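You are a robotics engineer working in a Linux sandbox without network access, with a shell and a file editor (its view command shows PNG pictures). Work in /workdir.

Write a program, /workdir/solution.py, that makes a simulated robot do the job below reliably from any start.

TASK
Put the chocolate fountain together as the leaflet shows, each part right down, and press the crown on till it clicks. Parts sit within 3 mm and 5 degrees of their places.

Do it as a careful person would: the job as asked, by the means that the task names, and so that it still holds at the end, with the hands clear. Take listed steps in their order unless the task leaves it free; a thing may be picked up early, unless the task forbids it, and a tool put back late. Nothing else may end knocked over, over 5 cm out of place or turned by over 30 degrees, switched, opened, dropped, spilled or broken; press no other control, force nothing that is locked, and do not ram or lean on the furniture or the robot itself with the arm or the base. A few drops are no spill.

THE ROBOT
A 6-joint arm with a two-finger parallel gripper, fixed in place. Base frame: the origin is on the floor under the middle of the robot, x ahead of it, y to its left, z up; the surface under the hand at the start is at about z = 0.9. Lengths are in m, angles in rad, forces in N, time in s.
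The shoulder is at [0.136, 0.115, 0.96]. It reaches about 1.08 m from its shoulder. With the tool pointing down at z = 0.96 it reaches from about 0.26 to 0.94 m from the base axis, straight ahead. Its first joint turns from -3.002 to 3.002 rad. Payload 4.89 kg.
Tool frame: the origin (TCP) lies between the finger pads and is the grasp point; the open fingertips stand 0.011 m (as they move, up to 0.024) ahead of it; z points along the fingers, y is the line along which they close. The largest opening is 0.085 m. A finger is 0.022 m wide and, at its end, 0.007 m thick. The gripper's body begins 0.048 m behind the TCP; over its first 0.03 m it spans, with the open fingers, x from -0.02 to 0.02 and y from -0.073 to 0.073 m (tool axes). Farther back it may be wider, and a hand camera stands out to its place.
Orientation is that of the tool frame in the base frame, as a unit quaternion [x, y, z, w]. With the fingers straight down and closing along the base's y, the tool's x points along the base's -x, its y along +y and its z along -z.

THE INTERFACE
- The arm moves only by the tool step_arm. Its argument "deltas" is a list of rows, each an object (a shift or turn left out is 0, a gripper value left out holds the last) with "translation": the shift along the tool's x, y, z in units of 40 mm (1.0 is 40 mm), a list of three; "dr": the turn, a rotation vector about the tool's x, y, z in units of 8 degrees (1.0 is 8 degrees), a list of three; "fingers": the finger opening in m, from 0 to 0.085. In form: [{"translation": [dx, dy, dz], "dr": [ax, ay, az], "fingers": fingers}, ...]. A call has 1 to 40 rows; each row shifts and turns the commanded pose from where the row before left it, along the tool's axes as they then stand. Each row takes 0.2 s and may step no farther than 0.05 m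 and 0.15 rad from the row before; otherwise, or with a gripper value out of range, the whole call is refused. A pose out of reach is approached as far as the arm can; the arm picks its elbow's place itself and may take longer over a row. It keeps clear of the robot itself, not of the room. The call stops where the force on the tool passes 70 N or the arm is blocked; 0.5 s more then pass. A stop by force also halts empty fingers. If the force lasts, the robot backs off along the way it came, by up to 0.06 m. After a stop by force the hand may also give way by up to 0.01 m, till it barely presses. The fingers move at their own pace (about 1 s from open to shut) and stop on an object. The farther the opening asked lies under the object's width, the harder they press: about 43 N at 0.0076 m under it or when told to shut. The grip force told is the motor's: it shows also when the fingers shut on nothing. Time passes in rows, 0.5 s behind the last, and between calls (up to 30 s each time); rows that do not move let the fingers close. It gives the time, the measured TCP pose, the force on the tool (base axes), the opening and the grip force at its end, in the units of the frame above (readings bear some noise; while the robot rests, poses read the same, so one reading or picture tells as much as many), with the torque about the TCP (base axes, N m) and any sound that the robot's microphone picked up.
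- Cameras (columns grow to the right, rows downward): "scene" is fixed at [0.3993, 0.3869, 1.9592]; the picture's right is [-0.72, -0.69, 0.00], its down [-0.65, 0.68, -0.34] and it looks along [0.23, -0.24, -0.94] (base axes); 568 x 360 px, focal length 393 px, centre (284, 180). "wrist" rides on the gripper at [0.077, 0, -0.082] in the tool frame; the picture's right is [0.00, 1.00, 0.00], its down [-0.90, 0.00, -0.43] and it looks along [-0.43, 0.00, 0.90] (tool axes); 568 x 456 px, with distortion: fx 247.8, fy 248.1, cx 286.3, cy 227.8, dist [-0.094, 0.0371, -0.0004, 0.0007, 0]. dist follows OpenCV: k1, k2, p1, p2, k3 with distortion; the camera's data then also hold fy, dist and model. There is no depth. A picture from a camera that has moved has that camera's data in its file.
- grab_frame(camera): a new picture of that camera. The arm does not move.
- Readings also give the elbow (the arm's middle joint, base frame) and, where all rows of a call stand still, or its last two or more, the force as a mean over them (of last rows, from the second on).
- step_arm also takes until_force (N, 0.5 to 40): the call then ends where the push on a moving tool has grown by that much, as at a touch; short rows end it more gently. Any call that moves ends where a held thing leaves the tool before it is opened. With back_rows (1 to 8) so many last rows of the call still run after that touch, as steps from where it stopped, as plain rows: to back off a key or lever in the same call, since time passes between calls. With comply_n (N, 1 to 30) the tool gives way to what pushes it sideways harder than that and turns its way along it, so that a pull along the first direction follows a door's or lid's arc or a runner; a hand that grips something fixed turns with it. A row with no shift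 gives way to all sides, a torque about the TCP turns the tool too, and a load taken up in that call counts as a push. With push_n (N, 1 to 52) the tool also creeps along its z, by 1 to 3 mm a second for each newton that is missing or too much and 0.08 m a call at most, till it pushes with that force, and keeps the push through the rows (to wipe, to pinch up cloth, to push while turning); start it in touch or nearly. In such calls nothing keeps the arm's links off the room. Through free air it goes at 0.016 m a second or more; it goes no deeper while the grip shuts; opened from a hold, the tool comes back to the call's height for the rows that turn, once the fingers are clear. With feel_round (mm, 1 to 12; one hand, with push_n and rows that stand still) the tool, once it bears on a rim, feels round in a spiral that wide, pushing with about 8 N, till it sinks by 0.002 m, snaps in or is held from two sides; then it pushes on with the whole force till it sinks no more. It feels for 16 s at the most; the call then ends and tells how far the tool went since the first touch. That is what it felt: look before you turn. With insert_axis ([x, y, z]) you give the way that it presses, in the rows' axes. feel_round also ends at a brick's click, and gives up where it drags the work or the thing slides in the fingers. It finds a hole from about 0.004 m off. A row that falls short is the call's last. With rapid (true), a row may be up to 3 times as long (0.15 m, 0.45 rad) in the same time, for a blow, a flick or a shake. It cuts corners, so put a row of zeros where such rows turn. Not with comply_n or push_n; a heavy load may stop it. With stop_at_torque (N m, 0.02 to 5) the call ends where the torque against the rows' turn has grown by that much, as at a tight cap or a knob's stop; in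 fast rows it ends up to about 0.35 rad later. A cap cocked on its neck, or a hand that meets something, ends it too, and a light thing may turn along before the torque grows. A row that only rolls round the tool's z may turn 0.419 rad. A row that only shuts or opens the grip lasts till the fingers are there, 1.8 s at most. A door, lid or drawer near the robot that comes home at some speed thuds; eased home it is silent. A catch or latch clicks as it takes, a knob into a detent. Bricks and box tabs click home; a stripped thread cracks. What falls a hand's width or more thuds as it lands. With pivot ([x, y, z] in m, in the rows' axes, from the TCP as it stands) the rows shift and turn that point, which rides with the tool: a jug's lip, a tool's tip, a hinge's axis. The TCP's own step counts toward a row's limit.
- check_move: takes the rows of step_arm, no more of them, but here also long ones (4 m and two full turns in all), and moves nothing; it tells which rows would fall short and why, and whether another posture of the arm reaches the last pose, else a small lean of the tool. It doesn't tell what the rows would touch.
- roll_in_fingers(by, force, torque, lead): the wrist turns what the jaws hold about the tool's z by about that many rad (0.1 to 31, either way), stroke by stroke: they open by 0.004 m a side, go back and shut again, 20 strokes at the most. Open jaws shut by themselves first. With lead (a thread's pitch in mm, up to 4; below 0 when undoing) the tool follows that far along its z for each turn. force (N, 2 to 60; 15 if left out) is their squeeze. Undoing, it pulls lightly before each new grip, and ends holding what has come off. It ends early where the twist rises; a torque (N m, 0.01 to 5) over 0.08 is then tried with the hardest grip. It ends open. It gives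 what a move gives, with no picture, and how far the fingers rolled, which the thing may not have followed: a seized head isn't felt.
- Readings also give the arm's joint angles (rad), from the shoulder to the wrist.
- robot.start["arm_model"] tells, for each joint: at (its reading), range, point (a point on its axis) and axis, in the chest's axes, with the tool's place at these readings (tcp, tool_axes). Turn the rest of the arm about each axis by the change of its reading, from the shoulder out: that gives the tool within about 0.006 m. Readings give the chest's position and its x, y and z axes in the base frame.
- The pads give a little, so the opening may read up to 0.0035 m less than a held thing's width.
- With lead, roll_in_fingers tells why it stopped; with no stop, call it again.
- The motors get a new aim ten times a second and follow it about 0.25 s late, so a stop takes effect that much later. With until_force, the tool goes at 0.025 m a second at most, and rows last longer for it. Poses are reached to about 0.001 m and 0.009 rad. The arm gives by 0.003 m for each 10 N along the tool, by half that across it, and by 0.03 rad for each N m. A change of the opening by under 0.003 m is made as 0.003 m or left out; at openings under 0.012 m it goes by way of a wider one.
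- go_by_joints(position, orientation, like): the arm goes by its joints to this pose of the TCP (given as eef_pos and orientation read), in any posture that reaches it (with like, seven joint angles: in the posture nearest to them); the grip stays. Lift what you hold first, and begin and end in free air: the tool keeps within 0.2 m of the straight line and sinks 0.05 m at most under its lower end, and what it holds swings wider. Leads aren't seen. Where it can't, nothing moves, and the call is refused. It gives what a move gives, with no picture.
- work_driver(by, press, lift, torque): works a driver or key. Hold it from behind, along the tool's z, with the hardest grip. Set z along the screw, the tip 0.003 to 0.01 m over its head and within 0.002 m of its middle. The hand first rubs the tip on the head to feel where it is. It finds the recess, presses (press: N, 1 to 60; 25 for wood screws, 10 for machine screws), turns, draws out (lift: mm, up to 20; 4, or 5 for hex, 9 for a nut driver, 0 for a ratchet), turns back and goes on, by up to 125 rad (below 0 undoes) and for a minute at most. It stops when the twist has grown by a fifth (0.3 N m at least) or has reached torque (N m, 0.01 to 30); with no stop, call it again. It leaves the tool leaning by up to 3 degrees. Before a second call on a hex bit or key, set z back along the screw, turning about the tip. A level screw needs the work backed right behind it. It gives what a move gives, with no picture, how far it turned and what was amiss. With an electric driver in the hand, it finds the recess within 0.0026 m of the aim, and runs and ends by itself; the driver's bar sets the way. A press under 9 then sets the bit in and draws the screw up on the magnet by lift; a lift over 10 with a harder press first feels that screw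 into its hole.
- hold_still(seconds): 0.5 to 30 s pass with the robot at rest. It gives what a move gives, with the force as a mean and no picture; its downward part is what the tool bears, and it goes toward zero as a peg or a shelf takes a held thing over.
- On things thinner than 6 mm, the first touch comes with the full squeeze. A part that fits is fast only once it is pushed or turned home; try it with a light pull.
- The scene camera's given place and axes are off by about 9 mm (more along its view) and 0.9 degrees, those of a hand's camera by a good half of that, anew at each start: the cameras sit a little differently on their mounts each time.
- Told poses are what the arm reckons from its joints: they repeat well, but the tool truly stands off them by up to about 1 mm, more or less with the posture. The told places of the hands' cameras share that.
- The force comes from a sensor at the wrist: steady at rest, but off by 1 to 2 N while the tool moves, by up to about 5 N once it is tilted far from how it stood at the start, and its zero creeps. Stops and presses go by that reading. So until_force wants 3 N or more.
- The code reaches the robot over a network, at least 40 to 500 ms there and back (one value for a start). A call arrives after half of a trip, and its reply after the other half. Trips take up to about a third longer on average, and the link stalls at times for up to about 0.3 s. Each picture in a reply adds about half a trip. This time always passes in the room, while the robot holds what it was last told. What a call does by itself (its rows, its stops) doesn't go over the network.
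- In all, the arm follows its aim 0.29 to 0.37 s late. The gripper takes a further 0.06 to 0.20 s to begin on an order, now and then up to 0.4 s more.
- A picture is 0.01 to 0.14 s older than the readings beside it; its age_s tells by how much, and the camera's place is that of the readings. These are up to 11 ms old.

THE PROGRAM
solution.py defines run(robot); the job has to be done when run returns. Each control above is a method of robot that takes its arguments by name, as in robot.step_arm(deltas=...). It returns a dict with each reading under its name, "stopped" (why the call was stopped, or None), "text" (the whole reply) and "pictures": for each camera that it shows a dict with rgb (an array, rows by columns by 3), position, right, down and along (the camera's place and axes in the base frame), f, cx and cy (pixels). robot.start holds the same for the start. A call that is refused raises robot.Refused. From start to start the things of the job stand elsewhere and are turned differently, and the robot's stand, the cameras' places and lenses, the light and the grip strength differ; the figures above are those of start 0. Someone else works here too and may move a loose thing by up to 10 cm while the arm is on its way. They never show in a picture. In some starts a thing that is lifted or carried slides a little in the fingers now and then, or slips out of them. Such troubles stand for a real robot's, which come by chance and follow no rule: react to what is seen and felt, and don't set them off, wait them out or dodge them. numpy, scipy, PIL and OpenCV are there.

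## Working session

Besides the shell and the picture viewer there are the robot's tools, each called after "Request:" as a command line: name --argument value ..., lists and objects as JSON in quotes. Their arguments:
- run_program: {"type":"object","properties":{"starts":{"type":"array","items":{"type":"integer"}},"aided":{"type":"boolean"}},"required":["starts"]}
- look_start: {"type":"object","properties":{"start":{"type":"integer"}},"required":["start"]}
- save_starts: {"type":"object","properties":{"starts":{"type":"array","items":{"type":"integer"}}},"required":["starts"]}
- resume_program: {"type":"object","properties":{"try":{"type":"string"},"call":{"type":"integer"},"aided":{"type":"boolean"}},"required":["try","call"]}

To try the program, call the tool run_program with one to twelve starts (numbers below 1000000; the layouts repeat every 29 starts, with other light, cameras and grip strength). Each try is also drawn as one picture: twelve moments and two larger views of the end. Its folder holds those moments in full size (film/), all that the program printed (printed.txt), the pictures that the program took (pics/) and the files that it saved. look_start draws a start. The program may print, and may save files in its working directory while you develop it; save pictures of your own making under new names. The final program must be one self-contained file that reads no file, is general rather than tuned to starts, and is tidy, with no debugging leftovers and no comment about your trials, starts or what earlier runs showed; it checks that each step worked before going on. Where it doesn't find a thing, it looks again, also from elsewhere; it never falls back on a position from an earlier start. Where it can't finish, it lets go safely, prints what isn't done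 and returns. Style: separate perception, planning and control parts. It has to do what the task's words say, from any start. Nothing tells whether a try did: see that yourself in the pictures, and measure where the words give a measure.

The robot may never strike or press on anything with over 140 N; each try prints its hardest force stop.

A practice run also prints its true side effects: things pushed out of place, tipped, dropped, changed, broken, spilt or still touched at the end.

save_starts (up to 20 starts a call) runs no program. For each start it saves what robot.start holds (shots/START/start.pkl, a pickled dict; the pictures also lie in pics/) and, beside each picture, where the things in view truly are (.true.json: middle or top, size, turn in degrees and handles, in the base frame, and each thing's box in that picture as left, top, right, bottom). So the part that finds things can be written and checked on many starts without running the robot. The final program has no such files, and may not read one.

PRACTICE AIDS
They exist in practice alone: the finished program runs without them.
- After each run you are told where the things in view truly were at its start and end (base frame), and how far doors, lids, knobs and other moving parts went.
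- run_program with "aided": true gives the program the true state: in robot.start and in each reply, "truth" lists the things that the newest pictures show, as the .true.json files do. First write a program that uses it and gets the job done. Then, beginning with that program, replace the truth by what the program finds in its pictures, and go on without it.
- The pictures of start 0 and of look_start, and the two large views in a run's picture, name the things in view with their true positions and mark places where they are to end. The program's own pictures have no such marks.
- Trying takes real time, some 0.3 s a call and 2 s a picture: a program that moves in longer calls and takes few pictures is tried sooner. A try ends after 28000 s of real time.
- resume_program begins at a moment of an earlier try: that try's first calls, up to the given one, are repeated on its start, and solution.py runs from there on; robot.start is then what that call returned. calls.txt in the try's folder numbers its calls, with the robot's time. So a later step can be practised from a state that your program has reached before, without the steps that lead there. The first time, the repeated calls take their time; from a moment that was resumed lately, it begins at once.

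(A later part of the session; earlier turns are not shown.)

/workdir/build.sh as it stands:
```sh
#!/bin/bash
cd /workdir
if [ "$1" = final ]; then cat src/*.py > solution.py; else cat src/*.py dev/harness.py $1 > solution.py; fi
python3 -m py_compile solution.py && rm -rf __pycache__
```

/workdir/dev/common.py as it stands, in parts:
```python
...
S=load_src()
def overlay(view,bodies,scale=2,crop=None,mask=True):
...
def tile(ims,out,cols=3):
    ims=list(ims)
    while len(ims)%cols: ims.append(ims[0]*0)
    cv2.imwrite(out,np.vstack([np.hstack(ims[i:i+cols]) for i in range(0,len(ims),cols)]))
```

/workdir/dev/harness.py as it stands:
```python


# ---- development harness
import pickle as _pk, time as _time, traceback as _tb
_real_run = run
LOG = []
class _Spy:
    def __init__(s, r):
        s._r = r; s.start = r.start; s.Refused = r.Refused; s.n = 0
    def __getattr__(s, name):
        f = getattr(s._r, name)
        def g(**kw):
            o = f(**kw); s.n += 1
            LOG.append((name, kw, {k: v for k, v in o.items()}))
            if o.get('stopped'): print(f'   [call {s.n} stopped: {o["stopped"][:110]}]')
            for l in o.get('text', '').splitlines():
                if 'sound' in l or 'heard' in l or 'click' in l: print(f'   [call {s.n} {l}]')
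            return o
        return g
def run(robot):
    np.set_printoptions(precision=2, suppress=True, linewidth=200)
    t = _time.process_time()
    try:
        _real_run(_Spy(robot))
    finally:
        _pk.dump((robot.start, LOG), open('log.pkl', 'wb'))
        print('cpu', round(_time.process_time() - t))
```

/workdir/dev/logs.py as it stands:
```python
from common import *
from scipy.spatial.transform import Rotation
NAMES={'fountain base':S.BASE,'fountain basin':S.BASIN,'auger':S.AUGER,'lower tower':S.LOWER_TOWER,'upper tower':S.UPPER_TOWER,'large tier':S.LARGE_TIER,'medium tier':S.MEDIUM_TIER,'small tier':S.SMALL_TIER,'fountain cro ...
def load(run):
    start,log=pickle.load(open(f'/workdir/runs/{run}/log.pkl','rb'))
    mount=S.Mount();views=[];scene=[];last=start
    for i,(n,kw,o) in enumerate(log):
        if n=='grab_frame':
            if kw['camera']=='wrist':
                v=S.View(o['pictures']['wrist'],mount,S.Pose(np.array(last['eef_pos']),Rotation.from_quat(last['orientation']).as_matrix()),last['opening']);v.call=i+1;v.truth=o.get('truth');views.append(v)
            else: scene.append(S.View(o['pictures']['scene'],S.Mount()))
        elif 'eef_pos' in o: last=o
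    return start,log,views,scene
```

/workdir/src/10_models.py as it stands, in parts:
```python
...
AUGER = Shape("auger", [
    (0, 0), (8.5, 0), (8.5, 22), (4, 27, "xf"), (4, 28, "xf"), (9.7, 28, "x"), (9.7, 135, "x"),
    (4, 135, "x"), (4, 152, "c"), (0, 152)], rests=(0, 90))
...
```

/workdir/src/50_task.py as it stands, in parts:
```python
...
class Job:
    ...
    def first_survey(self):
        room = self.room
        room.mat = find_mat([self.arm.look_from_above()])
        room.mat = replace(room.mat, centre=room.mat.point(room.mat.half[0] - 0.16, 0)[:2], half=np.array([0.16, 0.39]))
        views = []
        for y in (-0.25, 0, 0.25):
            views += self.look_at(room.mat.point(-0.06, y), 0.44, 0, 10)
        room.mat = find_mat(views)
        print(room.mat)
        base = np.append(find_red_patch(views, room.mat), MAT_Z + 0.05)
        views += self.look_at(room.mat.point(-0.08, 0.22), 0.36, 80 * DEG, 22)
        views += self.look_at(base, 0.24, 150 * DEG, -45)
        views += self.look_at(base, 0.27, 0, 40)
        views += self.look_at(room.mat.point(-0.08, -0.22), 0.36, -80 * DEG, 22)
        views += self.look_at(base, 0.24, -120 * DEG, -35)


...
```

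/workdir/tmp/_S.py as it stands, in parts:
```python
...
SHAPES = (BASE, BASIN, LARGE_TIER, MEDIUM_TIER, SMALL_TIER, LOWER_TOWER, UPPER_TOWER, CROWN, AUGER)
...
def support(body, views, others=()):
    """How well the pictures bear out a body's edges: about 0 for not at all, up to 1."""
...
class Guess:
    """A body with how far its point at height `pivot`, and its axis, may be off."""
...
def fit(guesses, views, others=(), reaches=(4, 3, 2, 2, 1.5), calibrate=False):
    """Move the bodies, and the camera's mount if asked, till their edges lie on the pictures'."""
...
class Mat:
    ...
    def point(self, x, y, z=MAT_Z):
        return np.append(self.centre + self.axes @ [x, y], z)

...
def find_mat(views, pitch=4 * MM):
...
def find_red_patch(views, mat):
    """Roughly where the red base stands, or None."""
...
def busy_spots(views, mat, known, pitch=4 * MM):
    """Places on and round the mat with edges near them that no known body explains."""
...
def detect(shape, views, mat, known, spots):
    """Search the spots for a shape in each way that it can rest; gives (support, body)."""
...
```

View /workdir/tmp/a.png

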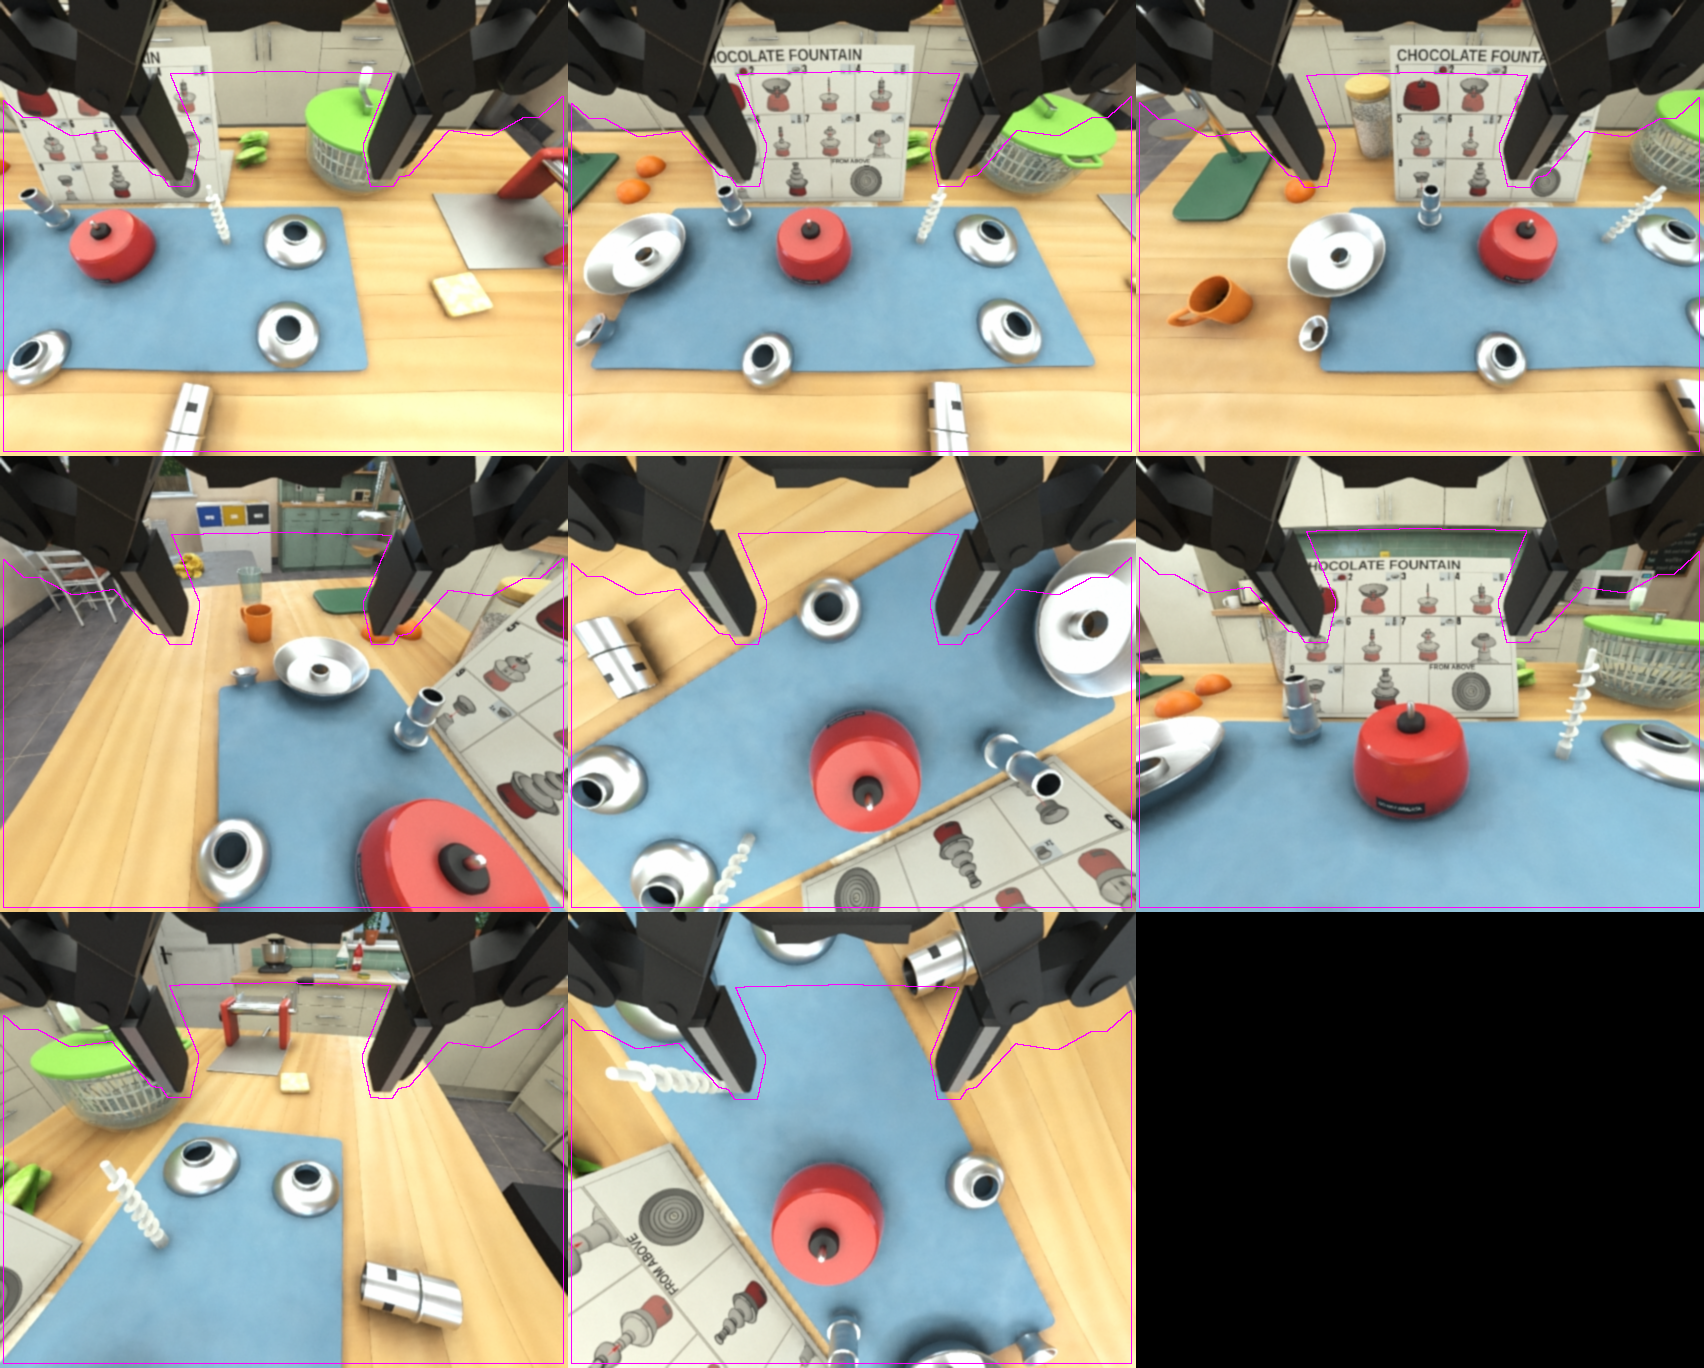

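```bash
cd /workdir/dev; cat > t4.py <<'E'
from logs import *
import time
start,log,views,scene=load(sys.argv[1])
T={NAMES[t['name']]:t for t in start['truth'] if t['name'] in NAMES}
mat=S.find_mat(views[:3]);print(mat)
xy=S.find_red_patch(views[:3],mat);print(xy,T[S.BASE]['centre'])
g=np.stack(np.meshgrid(np.arange(-.04,.041,.004),np.arange(-.04,.041,.004)),-1).reshape(-1,2)+xy
t=time.time()
s,base=S.detect(S.BASE,views[:3],mat,[],g);print(s,base.middle*1000,base.tilt/S.DEG,time.time()-t)
base,=S.fit([S.Guess(base,10e-3,5*S.DEG,.05)],views,reaches=(12,10,8,6,4,3,2,2,1.5),calibrate=True)
print(base.middle*1000,base.tilt/S.DEG,views[0].mount.error*[1e3,1e3,1e3,57.3,57.3,57.3],S.support(base,views),time.time()-t)
known=[base]
for sh in S.SHAPES[1:]:
    spots=S.busy_spots(views,mat,known)
    s,b=S.detect(sh,views,mat,known,spots)
    print(sh.name,len(spots),round(s,2),None if b is None else ((b.middle-T[sh]['centre'])*1000,round(b.tilt/S.DEG,1),T[sh]['tilt']),round(time.time()-t,1))
    if b is not None: known.append(b)
known=S.fit([S.Guess(b) for b in known],views,calibrate=True)
print(views[0].mount.error*[1e3,1e3,1e3,57.3,57.3,57.3])
for b in known: print(b.shape.name,(b.middle-T[b.shape]['centre'])*1000,round(b.tilt/S.DEG,1),T[b.shape]['tilt'],round(S.support(b,views,known),2))
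tile([overlay(v,known,1) for v in views],'/workdir/tmp/a.png',3)
E
python3 t4.py 007_start8; python3 t4.py 007_start21
```

```text
Mat(centre=array([0.72, 0.22]), axes=array([[ 1., -0.],
       [ 0.,  1.]]), half=array([0.17, 0.39]))
[0.73 0.27] [0.758, 0.276, 0.958]
0.8805916799882783 [753.12 277.72 959.07] 0.6441952251144022 0.17178630828857422
[757.63 276.08 957.61] 0.3867762088517581 [-0.38  1.22  3.13 -0.21 -0.15  0.06] 0.8822555713012212 0.3787562847137451
basin 32580 0.86 (array([-0.34,  0.17,  0.16]), np.float64(0.1), 0) 2.1
large tier 31202 0.88 (array([-1.  , -0.1 , -0.48]), np.float64(0.6), 0) 3.7
medium tier 30396 0.9 (array([-0.76,  0.01, -1.47]), np.float64(1.4), 0) 5.3
small tier 29866 0.81 (array([ 0.11,  0.67, -1.1 ]), np.float64(2.7), 0) 6.8
lower tower 29552 0.53 (array([ 2.85, -0.15, -1.73]), np.float64(90.5), 87) 34.7
upper tower 29297 0.6 (array([ 0.01,  0.09, -1.12]), np.float64(0.8), 0) 36.5
crown 29196 0.79 (array([-355.82, -998.  ,   -0.2 ]), np.float64(26.9), 20) 48.7
auger 29121 0.83 (array([-490.49,  -57.5 ,  -74.27]), np.float64(90.5), 0) 74.7
[-0.81  0.93  3.52 -0.25 -0.07  0.1 ]
base [-0.43  0.18 -0.55] 0.4 0 0.88
basin [-0.11  0.43 -0.22] 0.5 0 0.87
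large tier [-0.86  0.08 -0.72] 0.6 0 0.88
medium tier [-0.68  0.17 -1.51] 1.4 0 0.91
small tier [-0.57  0.53 -1.11] 2.8 0 0.81
lower tower [ 1.94 -0.63 -3.12] 89.7 87 0.58
upper tower [-0.21 -0.06 -1.07] 0.6 0 0.6
crown [-355.73 -997.87   -0.58] 27.0 20 0.79
auger [-490.08  -57.18  -74.81] 90.6 0 0.82
Mat(centre=array([0.66, 0.17]), axes=array([[ 1., -0.],
       [ 0.,  1.]]), half=array([0.16, 0.39]))
[0.69 0.22] [0.726, 0.23, 0.958]
0.8152818173894465 [723.99 236.04 957.53] 0.7091547874402394 0.17510223388671875
[725.95 230.65 957.59] 0.3352264758407987 [-1.57  2.69 -1.77  0.21 -0.46  0.25] 0.85075672860072 0.38361549377441406
basin 28646 0.88 (array([-0.94,  0.45,  0.27]), np.float64(0.1), 0) 2.0
large tier 27341 0.79 (array([-0.16, -0.43, -0.92]), np.float64(0.7), 0) 3.6
medium tier 26539 0.81 (array([-0.38, -0.08, -0.61]), np.float64(0.9), 0) 5.2
small tier 26011 0.77 (array([0.11, 0.88, 0.8 ]), np.float64(1.8), 0) 6.7
lower tower 25697 0.78 (array([-0.74,  0.55, -0.38]), np.float64(0.3), 0) 8.1
upper tower 25563 0.61 (array([-2.04,  0.07,  0.  ]), np.float64(93.9), 95) 38.5
crown 25227 0.67 (array([-1.08, -0.78,  1.42]), np.float64(18.5), 21) 48.9
auger 25095 0.57 (array([ 97.65, 353.64, -72.28]), np.float64(92.0), 0) 72.9
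[-2.03  2.72 -1.41  0.23 -0.38  0.27]
base [-0.16  0.72 -0.48] 0.3 0 0.85
basin [-0.69  0.73 -0.17] 0.4 0 0.88
large tier [-0.33  0.21 -0.74] 0.7 0 0.8
medium tier [-0.5   0.45 -0.51] 1.0 0 0.82
small tier [-0.26  0.75  0.28] 1.5 0 0.78
lower tower [-0.62  0.6  -0.42] 0.2 0 0.78
upper tower [-2.01  0.58 -0.86] 94.1 95 0.6
crown [-0.91  0.05  0.25] 18.6 21 0.67
auger [ 97.66 353.27 -72.43] 92.4 0 0.57
```

View /workdir/tmp/a.png

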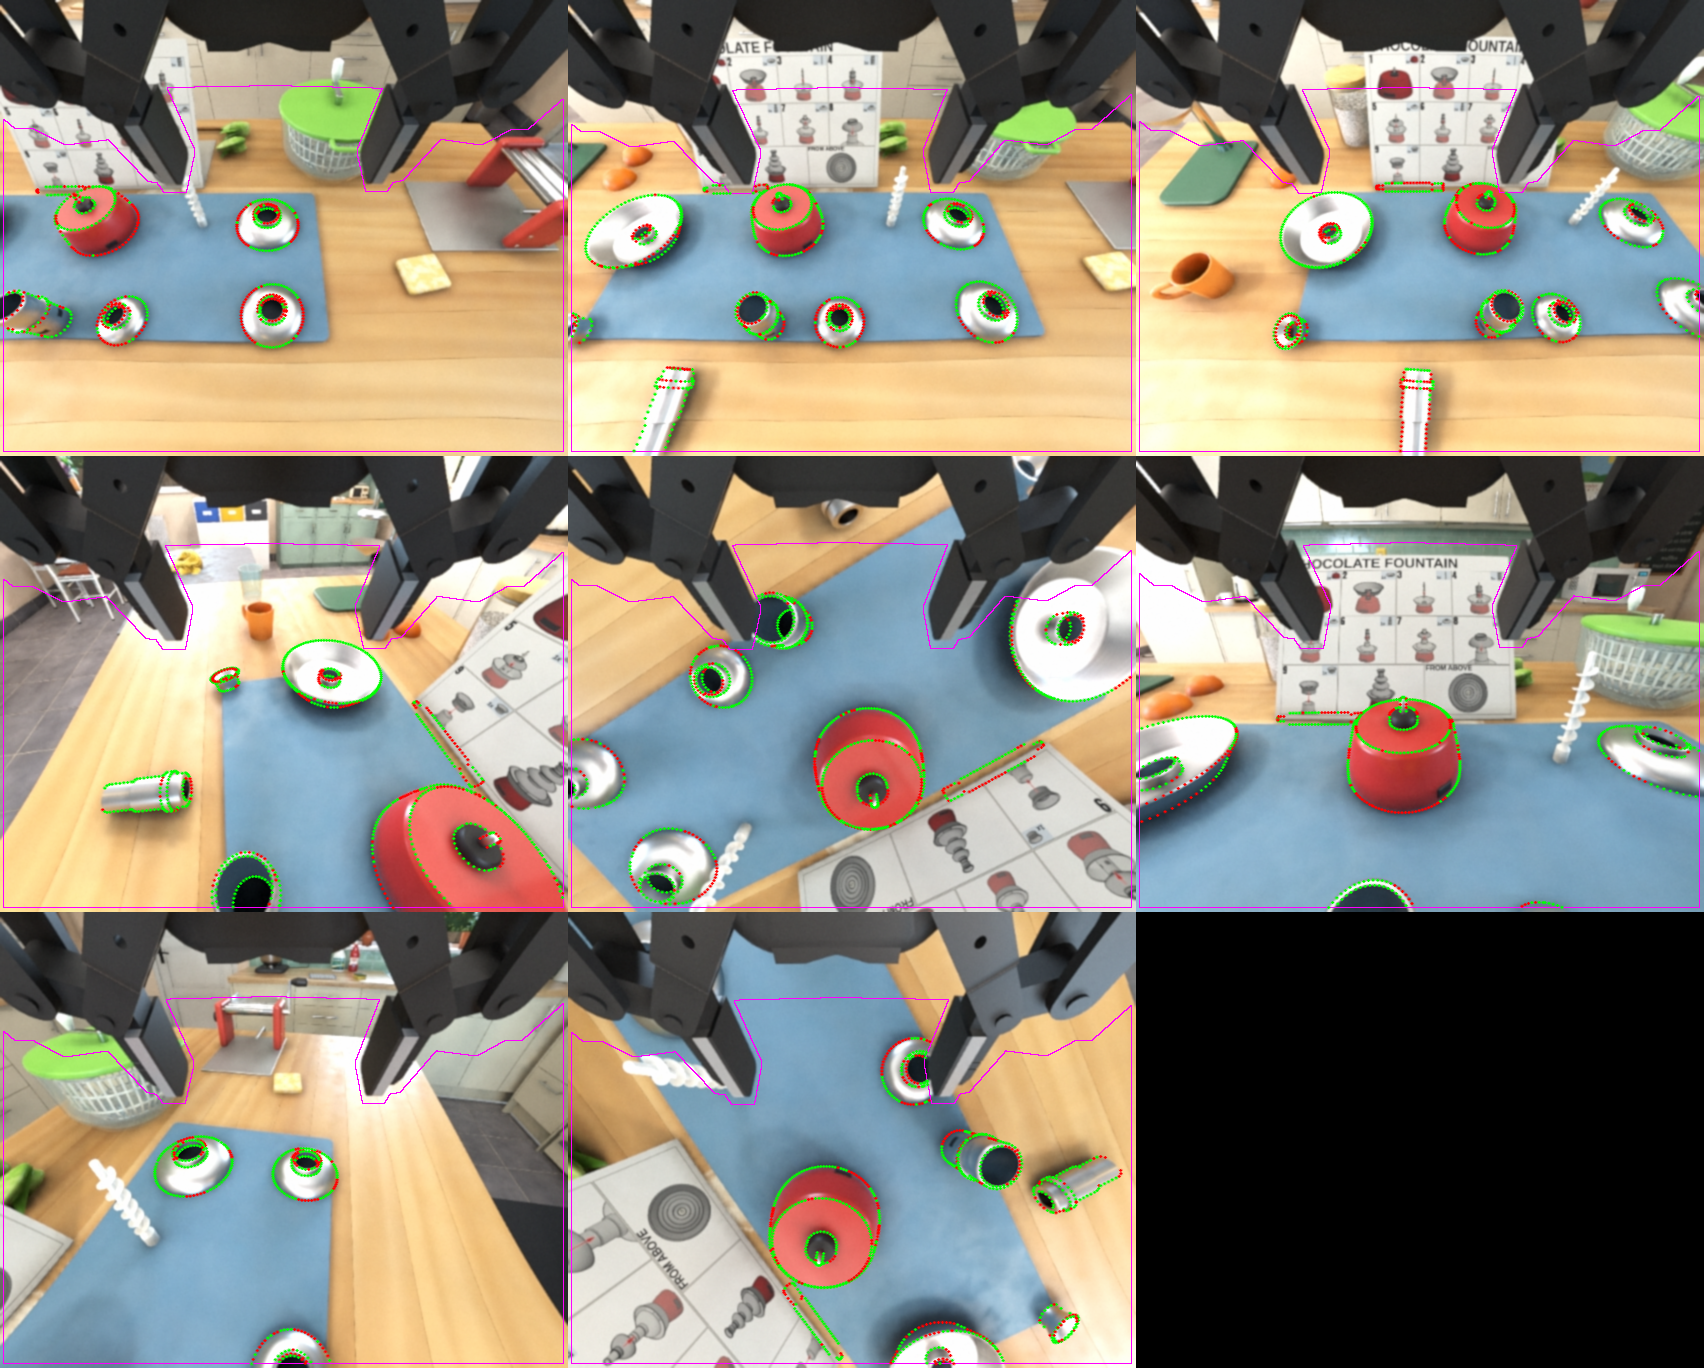

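```bash
cd /workdir; cat tmp/tab.py | head -30; python3 - <<'E'
import json,glob,pickle
for s in range(29):
    T=json.load(open(glob.glob(f'/workdir/shots/{s}/pics/*scene.true.json')[0]))
    T=T if isinstance(T,list) else T.get('things',T)
    d={t['name']:t for t in T}
    m=[t for n,t in d.items() if 'mat' in n]
    b=d.get('fountain base')
    print(s,b['centre'],b['tilt'],[ (t['centre'],t['size'],t['yaw']) for t in m], list(d) if s==0 else '')
E
```

```text
import json,pickle,sys
import numpy as np
names=['fountain base','fountain basin','auger','lower tower','upper tower','large tier','medium tier','small tier','fountain crown']
for s in range(int(sys.argv[1]),int(sys.argv[2])):
    t=json.load(open(f'shots/{s}/pics/000_scene.true.json'))['things']
    w=json.load(open(f'shots/{s}/pics/000_wrist.true.json'))['things']
    d={x['name']:x for x in w}; d.update({x['name']:x for x in t})
    print(s,' '.join((f"({d[n]['centre'][0]:.2f},{d[n]['centre'][1]:.2f}"+(f",T{d[n]['tilt']}" if d[n]['tilt'] else '')+')') if n in d else '---' for n in names),[k for k in d if k not in names])
0 [0.659, 0.139, 0.958] 0 [] ['fountain base', 'fountain basin', 'auger', 'lower tower', 'upper tower', 'large tier', 'medium tier', 'small tier', 'fountain crown']
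1 [0.699, 0.154, 0.958] 0 [] 
2 [0.66, 0.182, 0.956] 5 [] 
3 [0.724, 0.236, 0.958] 0 [] 
4 [0.713, 0.249, 0.958] 0 [] 
5 [0.609, 0.281, 0.955] 6 [] 
6 [0.847, 0.218, 0.958] 0 [] 
7 [0.677, 0.33, 0.958] 0 [] 
8 [0.758, 0.276, 0.958] 0 [] 
9 [0.669, 0.086, 0.958] 0 [] 
10 [0.73, 0.16, 0.958] 0 [] 
11 [0.834, 0.234, 0.958] 0 [] 
12 [0.604, 0.156, 0.955] 6 [] 
13 [0.698, 0.114, 0.958] 0 [] 
14 [0.719, 0.058, 0.958] 0 [] 
15 [0.643, 0.155, 0.958] 0 [] 
16 [0.764, 0.118, 0.958] 0 [] 
17 [0.761, 0.218, 0.958] 0 [] 
18 [0.596, 0.231, 0.955] 6 [] 
19 [0.805, 0.211, 0.958] 0 [] 
20 [0.765, 0.258, 0.958] 0 [] 
21 [0.726, 0.23, 0.958] 0 [] 
22 [0.69, 0.316, 0.958] 0 [] 
23 [0.77, 0.22, 0.958] 0 [] 
24 [0.61, 0.249, 0.958] 0 [] 
25 [0.772, 0.258, 0.958] 0 [] 
26 [0.589, 0.141, 0.958] 0 [] 
27 [0.849, 0.216, 0.958] 0 [] 
28 [0.72, 0.17, 0.958] 0 [] 
```

```bash
cd /workdir; python3 - <<'E'
import re
p='src/10_models.py';s=open(p).read()
s=s.replace('''(0, 0), (8.5, 0), (8.5, 22), (4, 27, "xf"), (4, 28, "xf"), (9.7, 28, "x"), (9.7, 135, "x"),''','''(0, 0), (8.5, 0), (8.5, 22), (4, 27, "xf"), (4, 28, "xf"), (9.7, 28, "xf"), (9.7, 135, "x"),''')
open(p,'w').write(s)
p='src/50_task.py';s=open(p).read()
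s=s.replace("room.mat.point(-0.06, y), 0.44, 0, 10","room.mat.point(-0.08, y), 0.46, 0, 10")
open(p,'w').write(s)
E
./build.sh
```

```text
(no output)
```

Request:
run_program --starts '[0,2,5,6,7,9,11,12,15,16,23,26]' --aided true

```text
start 0: the program ran to its end; ended at 36 s after 17 calls; force stops 0; side effects: none; picture: runs/008_start0/film.png
truly, at the start (base frame, m): fountain base middle [0.659, 0.139, 0.958], turned -18.0 degrees; fountain basin middle [0.81, 0.512, 0.925], turned 8.0 degrees; auger middle [0.829, 0.0, 0.984], turned -90.0 degrees; lower tower middle [0.761, 0.005, 0.953], turned 84.0 degrees; upper tower middle [0.846, 0.268, 0.957], turned 32.0 degrees; large tier middle [0.829, -0.135, 0.925], turned -90.0 degrees; medium tier middle [0.653, -0.168, 0.924], turned 95.0 degrees; small tier middle [0.626, -0.022, 0.922], turned 158.0 degrees; fountain crown middle [0.593, 0.515, 0.917], turned -55.0 degrees
truly, at the end (base frame, m): fountain base middle [0.659, 0.139, 0.958], turned -18.0 degrees; fountain basin middle [0.81, 0.512, 0.925], turned 8.0 degrees; auger middle [0.829, 0.0, 0.984], turned -90.0 degrees; lower tower middle [0.761, 0.005, 0.953], turned 84.0 degrees; upper tower middle [0.846, 0.268, 0.957], turned 32.0 degrees; large tier middle [0.829, -0.135, 0.925], turned -90.0 degrees; medium tier middle [0.653, -0.168, 0.924], turned 95.0 degrees; small tier middle [0.626, -0.022, 0.922], turned 158.0 degrees; fountain crown middle [0.593, 0.515, 0.917], turned -55.0 degrees; blue draining board middle [0.76, 0.151, 0.912], turned -90.0 degrees
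Mat(centre=array([0.76, 0.15]), axes=array([[ 1., -0.],
       [ 0.,  1.]]), half=array([0.16, 0.38]))
cpu 0

start 2: the program ran to its end; ended at 33 s after 17 calls; force stops 0; side effects: none; picture: runs/008_start2/film.png
truly, at the start (base frame, m): fountain base middle [0.66, 0.182, 0.956], turned -3.0 degrees; fountain basin middle [0.856, 0.439, 0.925], turned -90.0 degrees; auger middle [0.88, 0.019, 0.984], turned -90.0 degrees; lower tower middle [0.826, 0.081, 0.953], turned 12.0 degrees; upper tower middle [0.701, 0.41, 0.957], turned -90.0 degrees; large tier middle [0.876, -0.158, 0.925], turned 28.0 degrees; medium tier middle [0.682, -0.122, 0.924], turned 27.0 degrees; small tier middle [0.89, 0.277, 0.922], turned 101.0 degrees; fountain crown middle [0.676, 0.527, 0.919], turned 61.0 degrees
truly, at the end (base frame, m): fountain base middle [0.66, 0.182, 0.956], turned -3.0 degrees; fountain basin middle [0.856, 0.439, 0.925], turned -90.0 degrees; auger middle [0.88, 0.019, 0.984], turned -90.0 degrees; lower tower middle [0.826, 0.081, 0.953], turned 12.0 degrees; upper tower middle [0.701, 0.41, 0.957], turned -90.0 degrees; large tier middle [0.876, -0.158, 0.925], turned 28.0 degrees; medium tier middle [0.682, -0.122, 0.924], turned 27.0 degrees; small tier middle [0.89, 0.277, 0.922], turned 101.0 degrees; fountain crown middle [0.676, 0.527, 0.919], turned 61.0 degrees; blue draining board middle [0.811, 0.169, 0.912], turned -90.0 degrees
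Mat(centre=array([0.81, 0.18]), axes=array([[ 1., -0.],
       [ 0.,  1.]]), half=array([0.16, 0.39]))
cpu 0

start 5: the program ran to its end; ended at 38 s after 18 calls; force stops 0; side effects: none; picture: runs/008_start5/film.png
truly, at the start (base frame, m): fountain base middle [0.609, 0.281, 0.955], turned 176.0 degrees; fountain basin middle [0.81, 0.54, 0.925], turned -90.0 degrees; auger middle [0.835, 0.12, 0.984], turned -90.0 degrees; lower tower middle [0.898, 0.225, 0.953], turned 87.0 degrees; upper tower middle [0.813, 0.307, 0.957], turned 67.0 degrees; large tier middle [0.827, 0.006, 0.925], turned 83.0 degrees; medium tier middle [0.593, -0.039, 0.923], turned 12.0 degrees; small tier middle [0.624, 0.114, 0.922], turned 100.0 degrees; fountain crown middle [0.663, 0.643, 0.919], turned 106.0 degrees
truly, at the end (base frame, m): fountain base middle [0.609, 0.281, 0.955], turned 176.0 degrees; fountain basin middle [0.81, 0.54, 0.925], turned -90.0 degrees; auger middle [0.835, 0.12, 0.984], turned -90.0 degrees; lower tower middle [0.898, 0.225, 0.953], turned 87.0 degrees; upper tower middle [0.813, 0.307, 0.957], turned 67.0 degrees; large tier middle [0.827, 0.006, 0.925], turned 83.0 degrees; medium tier middle [0.593, -0.039, 0.923], turned 12.0 degrees; small tier middle [0.624, 0.114, 0.922], turned 100.0 degrees; fountain crown middle [0.663, 0.643, 0.919], turned 106.0 degrees; blue draining board middle [0.765, 0.27, 0.912], turned -90.0 degrees
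Mat(centre=array([0.8 , 0.26]), axes=array([[ 1.  , -0.01],
       [ 0.01,  1.  ]]), half=array([0.19, 0.39]))
cpu 1

start 6: the program ran to its end; ended at 35 s after 17 calls; force stops 0; side effects: none; picture: runs/008_start6/film.png
truly, at the start (base frame, m): fountain base middle [0.847, 0.218, 0.958], turned -15.0 degrees; fountain basin middle [0.851, 0.476, 0.925], turned 14.0 degrees; auger middle [0.885, 0.02, 0.984], turned -90.0 degrees; lower tower middle [0.794, 0.001, 0.953], turned 12.0 degrees; upper tower middle [0.672, 0.42, 0.957], turned -144.0 degrees; large tier middle [0.885, -0.115, 0.925], turned -90.0 degrees; medium tier middle [0.735, -0.138, 0.924], turned 171.0 degrees; small tier middle [0.674, 0.308, 0.922], turned -115.0 degrees; fountain crown middle [0.68, 0.532, 0.919], turned 165.0 degrees
truly, at the end (base frame, m): fountain base middle [0.847, 0.218, 0.958], turned -15.0 degrees; fountain basin middle [0.851, 0.476, 0.925], turned 14.0 degrees; auger middle [0.885, 0.02, 0.984], turned -90.0 degrees; lower tower middle [0.794, 0.001, 0.953], turned 12.0 degrees; upper tower middle [0.672, 0.42, 0.957], turned -144.0 degrees; large tier middle [0.885, -0.115, 0.925], turned -90.0 degrees; medium tier middle [0.735, -0.138, 0.924], turned 171.0 degrees; small tier middle [0.674, 0.308, 0.922], turned -115.0 degrees; fountain crown middle [0.68, 0.532, 0.919], turned 165.0 degrees; blue draining board middle [0.815, 0.17, 0.912], turned -90.0 degrees; fountain leaflet middle [1.09, 0.25, 1.033], turned -90.0 degrees; washed lettuce heart middle [1.138, -0.013, 0.916], turned 102.0 degrees
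Mat(centre=array([0.81, 0.17]), axes=array([[ 1.  , -0.01],
       [ 0.01,  1.  ]]), half=array([0.16, 0.39]))
cpu 0

start 7: the program ran to its end; ended at 37 s after 18 calls; force stops 0; side effects: none; picture: runs/008_start7/film.png
truly, at the start (base frame, m): fountain base middle [0.677, 0.33, 0.958], turned -110.0 degrees; fountain basin middle [0.802, 0.629, 0.925], turned -91.0 degrees; auger middle [0.821, 0.209, 0.984], turned -91.0 degrees; lower tower middle [0.752, 0.489, 0.953], turned -168.0 degrees; upper tower middle [0.647, 0.601, 0.957], turned -91.0 degrees; large tier middle [0.819, 0.074, 0.925], turned -91.0 degrees; medium tier middle [0.651, 0.135, 0.924], turned -86.0 degrees; small tier middle [0.655, 0.501, 0.922], turned -91.0 degrees; fountain crown middle [0.611, 0.698, 0.919], turned -156.0 degrees
truly, at the end (base frame, m): fountain base middle [0.677, 0.33, 0.958], turned -110.0 degrees; fountain basin middle [0.802, 0.629, 0.925], turned -91.0 degrees; auger middle [0.821, 0.209, 0.984], turned -91.0 degrees; lower tower middle [0.752, 0.489, 0.953], turned -168.0 degrees; upper tower middle [0.647, 0.601, 0.957], turned -91.0 degrees; large tier middle [0.819, 0.074, 0.925], turned -91.0 degrees; medium tier middle [0.651, 0.135, 0.924], turned -86.0 degrees; small tier middle [0.655, 0.501, 0.922], turned -91.0 degrees; fountain crown middle [0.611, 0.698, 0.919], turned -156.0 degrees; blue draining board middle [0.753, 0.36, 0.912], turned -91.0 degrees
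Mat(centre=array([0.75, 0.35]), axes=array([[ 1.  ,  0.01],
       [-0.01,  1.  ]]), half=array([0.16, 0.38]))
cpu 1

start 9: the program ran to its end; ended at 33 s after 17 calls; force stops 0; side effects: none; picture: runs/008_start9/film.png
truly, at the start (base frame, m): fountain base middle [0.669, 0.086, 0.958], turned -101.0 degrees; fountain basin middle [0.81, 0.39, 0.925], turned -90.0 degrees; auger middle [0.835, -0.03, 0.984], turned -90.0 degrees; lower tower middle [0.894, 0.143, 0.953], turned -140.0 degrees; upper tower middle [0.512, 0.362, 0.92], turned 84.0 degrees; large tier middle [0.828, -0.119, 0.925], turned -180.0 degrees; medium tier middle [0.674, -0.123, 0.924], turned 84.0 degrees; small tier middle [0.665, 0.26, 0.922], turned -90.0 degrees; fountain crown middle [0.607, 0.462, 0.919], turned 90.0 degrees; pasta dough piece middle [0.72, -0.46, 0.908], turned 100.0 degrees
truly, at the end (base frame, m): fountain base middle [0.669, 0.086, 0.958], turned -101.0 degrees; fountain basin middle [0.81, 0.39, 0.925], turned -90.0 degrees; auger middle [0.835, -0.03, 0.984], turned -90.0 degrees; lower tower middle [0.894, 0.143, 0.953], turned -140.0 degrees; upper tower middle [0.512, 0.362, 0.92], turned 84.0 degrees; large tier middle [0.828, -0.119, 0.925], turned -180.0 degrees; medium tier middle [0.674, -0.123, 0.924], turned 84.0 degrees; small tier middle [0.665, 0.26, 0.922], turned -90.0 degrees; fountain crown middle [0.607, 0.462, 0.919], turned 90.0 degrees; blue draining board middle [0.765, 0.12, 0.912], turned -90.0 degrees
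Mat(centre=array([0.79, 0.12]), axes=array([[ 1., -0.],
       [ 0.,  1.]]), half=array([0.18, 0.39]))
cpu 0

start 11: the program ran to its end; ended at 38 s after 17 calls; force stops 0; side effects: none; picture: runs/008_start11/film.png
truly, at the start (base frame, m): fountain base middle [0.834, 0.234, 0.958], turned -73.0 degrees; fountain basin middle [0.86, 0.54, 0.925], turned -90.0 degrees; auger middle [0.885, 0.12, 0.984], turned -90.0 degrees; lower tower middle [0.687, 0.127, 0.953], turned -180.0 degrees; upper tower middle [0.705, 0.51, 0.957], turned -90.0 degrees; large tier middle [0.799, -0.102, 0.925], turned -4.0 degrees; medium tier middle [0.649, 0.004, 0.923], turned 165.0 degrees; small tier middle [0.695, 0.412, 0.922], turned 26.0 degrees; fountain crown middle [0.68, 0.615, 0.919], turned -54.0 degrees
truly, at the end (base frame, m): fountain base middle [0.834, 0.234, 0.958], turned -73.0 degrees; fountain basin middle [0.86, 0.54, 0.925], turned -90.0 degrees; auger middle [0.885, 0.12, 0.984], turned -90.0 degrees; lower tower middle [0.687, 0.127, 0.953], turned -180.0 degrees; upper tower middle [0.705, 0.51, 0.957], turned -90.0 degrees; large tier middle [0.799, -0.102, 0.925], turned -4.0 degrees; medium tier middle [0.649, 0.004, 0.923], turned 165.0 degrees; small tier middle [0.695, 0.412, 0.922], turned 26.0 degrees; fountain crown middle [0.68, 0.615, 0.919], turned -54.0 degrees; blue draining board middle [0.815, 0.27, 0.912], turned -90.0 degrees; fountain leaflet middle [1.09, 0.35, 1.033], turned -90.0 degrees; washed lettuce heart middle [1.138, 0.087, 0.916], turned 102.0 degrees
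Mat(centre=array([0.82, 0.26]), axes=array([[ 1., -0.],
       [ 0.,  1.]]), half=array([0.16, 0.39]))
cpu 0

start 12: the program ran to its end; ended at 36 s after 17 calls; force stops 0; side effects: none; picture: runs/008_start12/film.png
truly, at the start (base frame, m): fountain base middle [0.604, 0.156, 0.955], turned -80.0 degrees; fountain basin middle [0.81, 0.44, 0.925], turned -90.0 degrees; auger middle [0.835, 0.02, 0.984], turned -90.0 degrees; lower tower middle [0.623, -0.003, 0.953], turned -39.0 degrees; upper tower middle [0.611, 0.41, 0.957], turned 104.0 degrees; large tier middle [0.835, -0.115, 0.925], turned -90.0 degrees; medium tier middle [0.643, -0.164, 0.924], turned -90.0 degrees; small tier middle [0.871, 0.139, 0.922], turned -71.0 degrees; fountain crown middle [0.675, 0.497, 0.919], turned 114.0 degrees; blue draining board middle [0.765, 0.17, 0.912], turned -90.0 degrees
truly, at the end (base frame, m): fountain base middle [0.604, 0.156, 0.955], turned -80.0 degrees; fountain basin middle [0.81, 0.44, 0.925], turned -90.0 degrees; auger middle [0.835, 0.02, 0.984], turned -90.0 degrees; lower tower middle [0.623, -0.003, 0.953], turned -39.0 degrees; upper tower middle [0.611, 0.41, 0.957], turned 104.0 degrees; large tier middle [0.835, -0.115, 0.925], turned -90.0 degrees; medium tier middle [0.643, -0.164, 0.924], turned -90.0 degrees; small tier middle [0.871, 0.139, 0.922], turned -71.0 degrees; fountain crown middle [0.675, 0.497, 0.919], turned 114.0 degrees; blue draining board middle [0.765, 0.17, 0.912], turned -90.0 degrees
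Mat(centre=array([0.76, 0.17]), axes=array([[ 1., -0.],
       [ 0.,  1.]]), half=array([0.16, 0.39]))
cpu 0

start 15: the program ran to its end; ended at 39 s after 19 calls; force stops 0; side effects: none; picture: runs/008_start15/film.png
truly, at the start (base frame, m): fountain base middle [0.643, 0.155, 0.958], turned -169.0 degrees; fountain basin middle [0.773, 0.435, 0.925], turned -177.0 degrees; auger middle [0.785, 0.02, 0.984], turned -90.0 degrees; lower tower middle [0.673, 0.013, 0.953], turned -26.0 degrees; upper tower middle [0.715, 0.292, 0.957], turned -136.0 degrees; large tier middle [0.779, -0.149, 0.925], turned 113.0 degrees; medium tier middle [0.56, -0.18, 0.922], turned 27.0 degrees; small tier middle [0.615, 0.31, 0.922], turned -90.0 degrees; fountain crown middle [0.548, 0.499, 0.917], turned -62.0 degrees; pasta dough piece middle [0.67, -0.41, 0.908], turned 100.0 degrees
truly, at the end (base frame, m): fountain base middle [0.643, 0.155, 0.958], turned -169.0 degrees; fountain basin middle [0.773, 0.435, 0.925], turned -177.0 degrees; auger middle [0.785, 0.02, 0.984], turned -90.0 degrees; lower tower middle [0.673, 0.013, 0.953], turned -26.0 degrees; upper tower middle [0.715, 0.292, 0.957], turned -136.0 degrees; large tier middle [0.779, -0.149, 0.925], turned 113.0 degrees; medium tier middle [0.56, -0.18, 0.922], turned 27.0 degrees; small tier middle [0.615, 0.31, 0.922], turned -90.0 degrees; fountain crown middle [0.548, 0.499, 0.917], turned -62.0 degrees; blue draining board middle [0.715, 0.17, 0.912], turned -90.0 degrees
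Mat(centre=array([0.72, 0.17]), axes=array([[ 1., -0.],
       [ 0.,  1.]]), half=array([0.16, 0.39]))
cpu 0

start 16: the program ran to its end; ended at 32 s after 18 calls; force stops 0; side effects: none; picture: runs/008_start16/film.png
truly, at the start (base frame, m): fountain base middle [0.764, 0.118, 0.958], turned -91.0 degrees; fountain basin middle [0.85, 0.453, 0.925], turned 91.0 degrees; auger middle [0.878, -0.033, 0.984], turned -91.0 degrees; lower tower middle [0.755, 0.007, 0.953], turned -180.0 degrees; upper tower middle [0.681, 0.475, 0.957], turned 114.0 degrees; large tier middle [0.858, -0.21, 0.925], turned 180.0 degrees; medium tier middle [0.682, -0.126, 0.924], turned -176.0 degrees; small tier middle [0.791, 0.258, 0.922], turned -153.0 degrees; fountain crown middle [0.908, 0.25, 0.919], turned -135.0 degrees; blue draining board middle [0.809, 0.118, 0.912], turned -91.0 degrees
truly, at the end (base frame, m): fountain base middle [0.764, 0.118, 0.958], turned -91.0 degrees; fountain basin middle [0.85, 0.453, 0.925], turned 91.0 degrees; auger middle [0.878, -0.033, 0.984], turned -91.0 degrees; lower tower middle [0.755, 0.007, 0.953], turned -180.0 degrees; upper tower middle [0.681, 0.475, 0.957], turned 114.0 degrees; large tier middle [0.858, -0.21, 0.925], turned 180.0 degrees; medium tier middle [0.682, -0.126, 0.924], turned -176.0 degrees; small tier middle [0.791, 0.258, 0.922], turned -153.0 degrees; fountain crown middle [0.908, 0.25, 0.919], turned -135.0 degrees; blue draining board middle [0.809, 0.118, 0.912], turned -91.0 degrees
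Mat(centre=array([0.81, 0.11]), axes=array([[ 1., -0.],
       [ 0.,  1.]]), half=array([0.16, 0.38]))
cpu 0

start 23: the program ran to its end; ended at 39 s after 17 calls; force stops 0; side effects: none; picture: runs/008_start23/film.png
truly, at the start (base frame, m): fountain base middle [0.77, 0.22, 0.958], turned -90.0 degrees; fountain basin middle [0.871, 0.522, 0.925], turned -76.0 degrees; auger middle [0.885, 0.07, 0.984], turned -90.0 degrees; lower tower middle [0.607, 0.186, 0.925], turned 92.0 degrees; upper tower middle [0.82, 0.334, 0.957], turned 113.0 degrees; large tier middle [0.885, -0.065, 0.925], turned -90.0 degrees; medium tier middle [0.678, 0.02, 0.924], turned 43.0 degrees; small tier middle [0.671, 0.429, 0.922], turned 66.0 degrees; fountain crown middle [0.672, 0.576, 0.919], turned 91.0 degrees
truly, at the end (base frame, m): fountain base middle [0.77, 0.22, 0.958], turned -90.0 degrees; fountain basin middle [0.871, 0.522, 0.925], turned -76.0 degrees; auger middle [0.885, 0.07, 0.984], turned -90.0 degrees; lower tower middle [0.607, 0.186, 0.925], turned 92.0 degrees; upper tower middle [0.82, 0.334, 0.957], turned 113.0 degrees; large tier middle [0.885, -0.065, 0.925], turned -90.0 degrees; medium tier middle [0.678, 0.02, 0.924], turned 43.0 degrees; small tier middle [0.671, 0.429, 0.922], turned 66.0 degrees; fountain crown middle [0.672, 0.576, 0.919], turned 91.0 degrees; blue draining board middle [0.815, 0.22, 0.912], turned -90.0 degrees
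Mat(centre=array([0.81, 0.21]), axes=array([[ 1., -0.],
       [ 0.,  1.]]), half=array([0.16, 0.39]))
cpu 0

start 26: the program ran to its end; ended at 38 s after 20 calls; force stops 0; side effects: none; picture: runs/008_start26/film.png
truly, at the start (base frame, m): fountain base middle [0.589, 0.141, 0.958], turned -119.0 degrees; fountain basin middle [0.76, 0.44, 0.925], turned -90.0 degrees; auger middle [0.785, 0.02, 0.984], turned -90.0 degrees; lower tower middle [0.801, 0.228, 0.953], turned 11.0 degrees; upper tower middle [0.614, 0.405, 0.957], turned 171.0 degrees; large tier middle [0.773, -0.194, 0.925], turned 80.0 degrees; medium tier middle [0.551, -0.151, 0.923], turned -153.0 degrees; small tier middle [0.56, 0.314, 0.922], turned 104.0 degrees; fountain crown middle [0.57, 0.501, 0.919], turned 30.0 degrees
truly, at the end (base frame, m): fountain base middle [0.589, 0.141, 0.958], turned -119.0 degrees; fountain basin middle [0.76, 0.44, 0.925], turned -90.0 degrees; auger middle [0.785, 0.02, 0.984], turned -90.0 degrees; lower tower middle [0.801, 0.228, 0.953], turned 11.0 degrees; upper tower middle [0.614, 0.405, 0.957], turned 171.0 degrees; large tier middle [0.773, -0.194, 0.925], turned 80.0 degrees; medium tier middle [0.551, -0.151, 0.923], turned -153.0 degrees; small tier middle [0.56, 0.314, 0.922], turned 104.0 degrees; fountain crown middle [0.57, 0.501, 0.919], turned 30.0 degrees; blue draining board middle [0.715, 0.17, 0.912], turned -90.0 degrees
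Mat(centre=array([0.7 , 0.17]), axes=array([[ 1., -0.],
       [ 0.,  1.]]), half=array([0.16, 0.39]))
cpu 0
```

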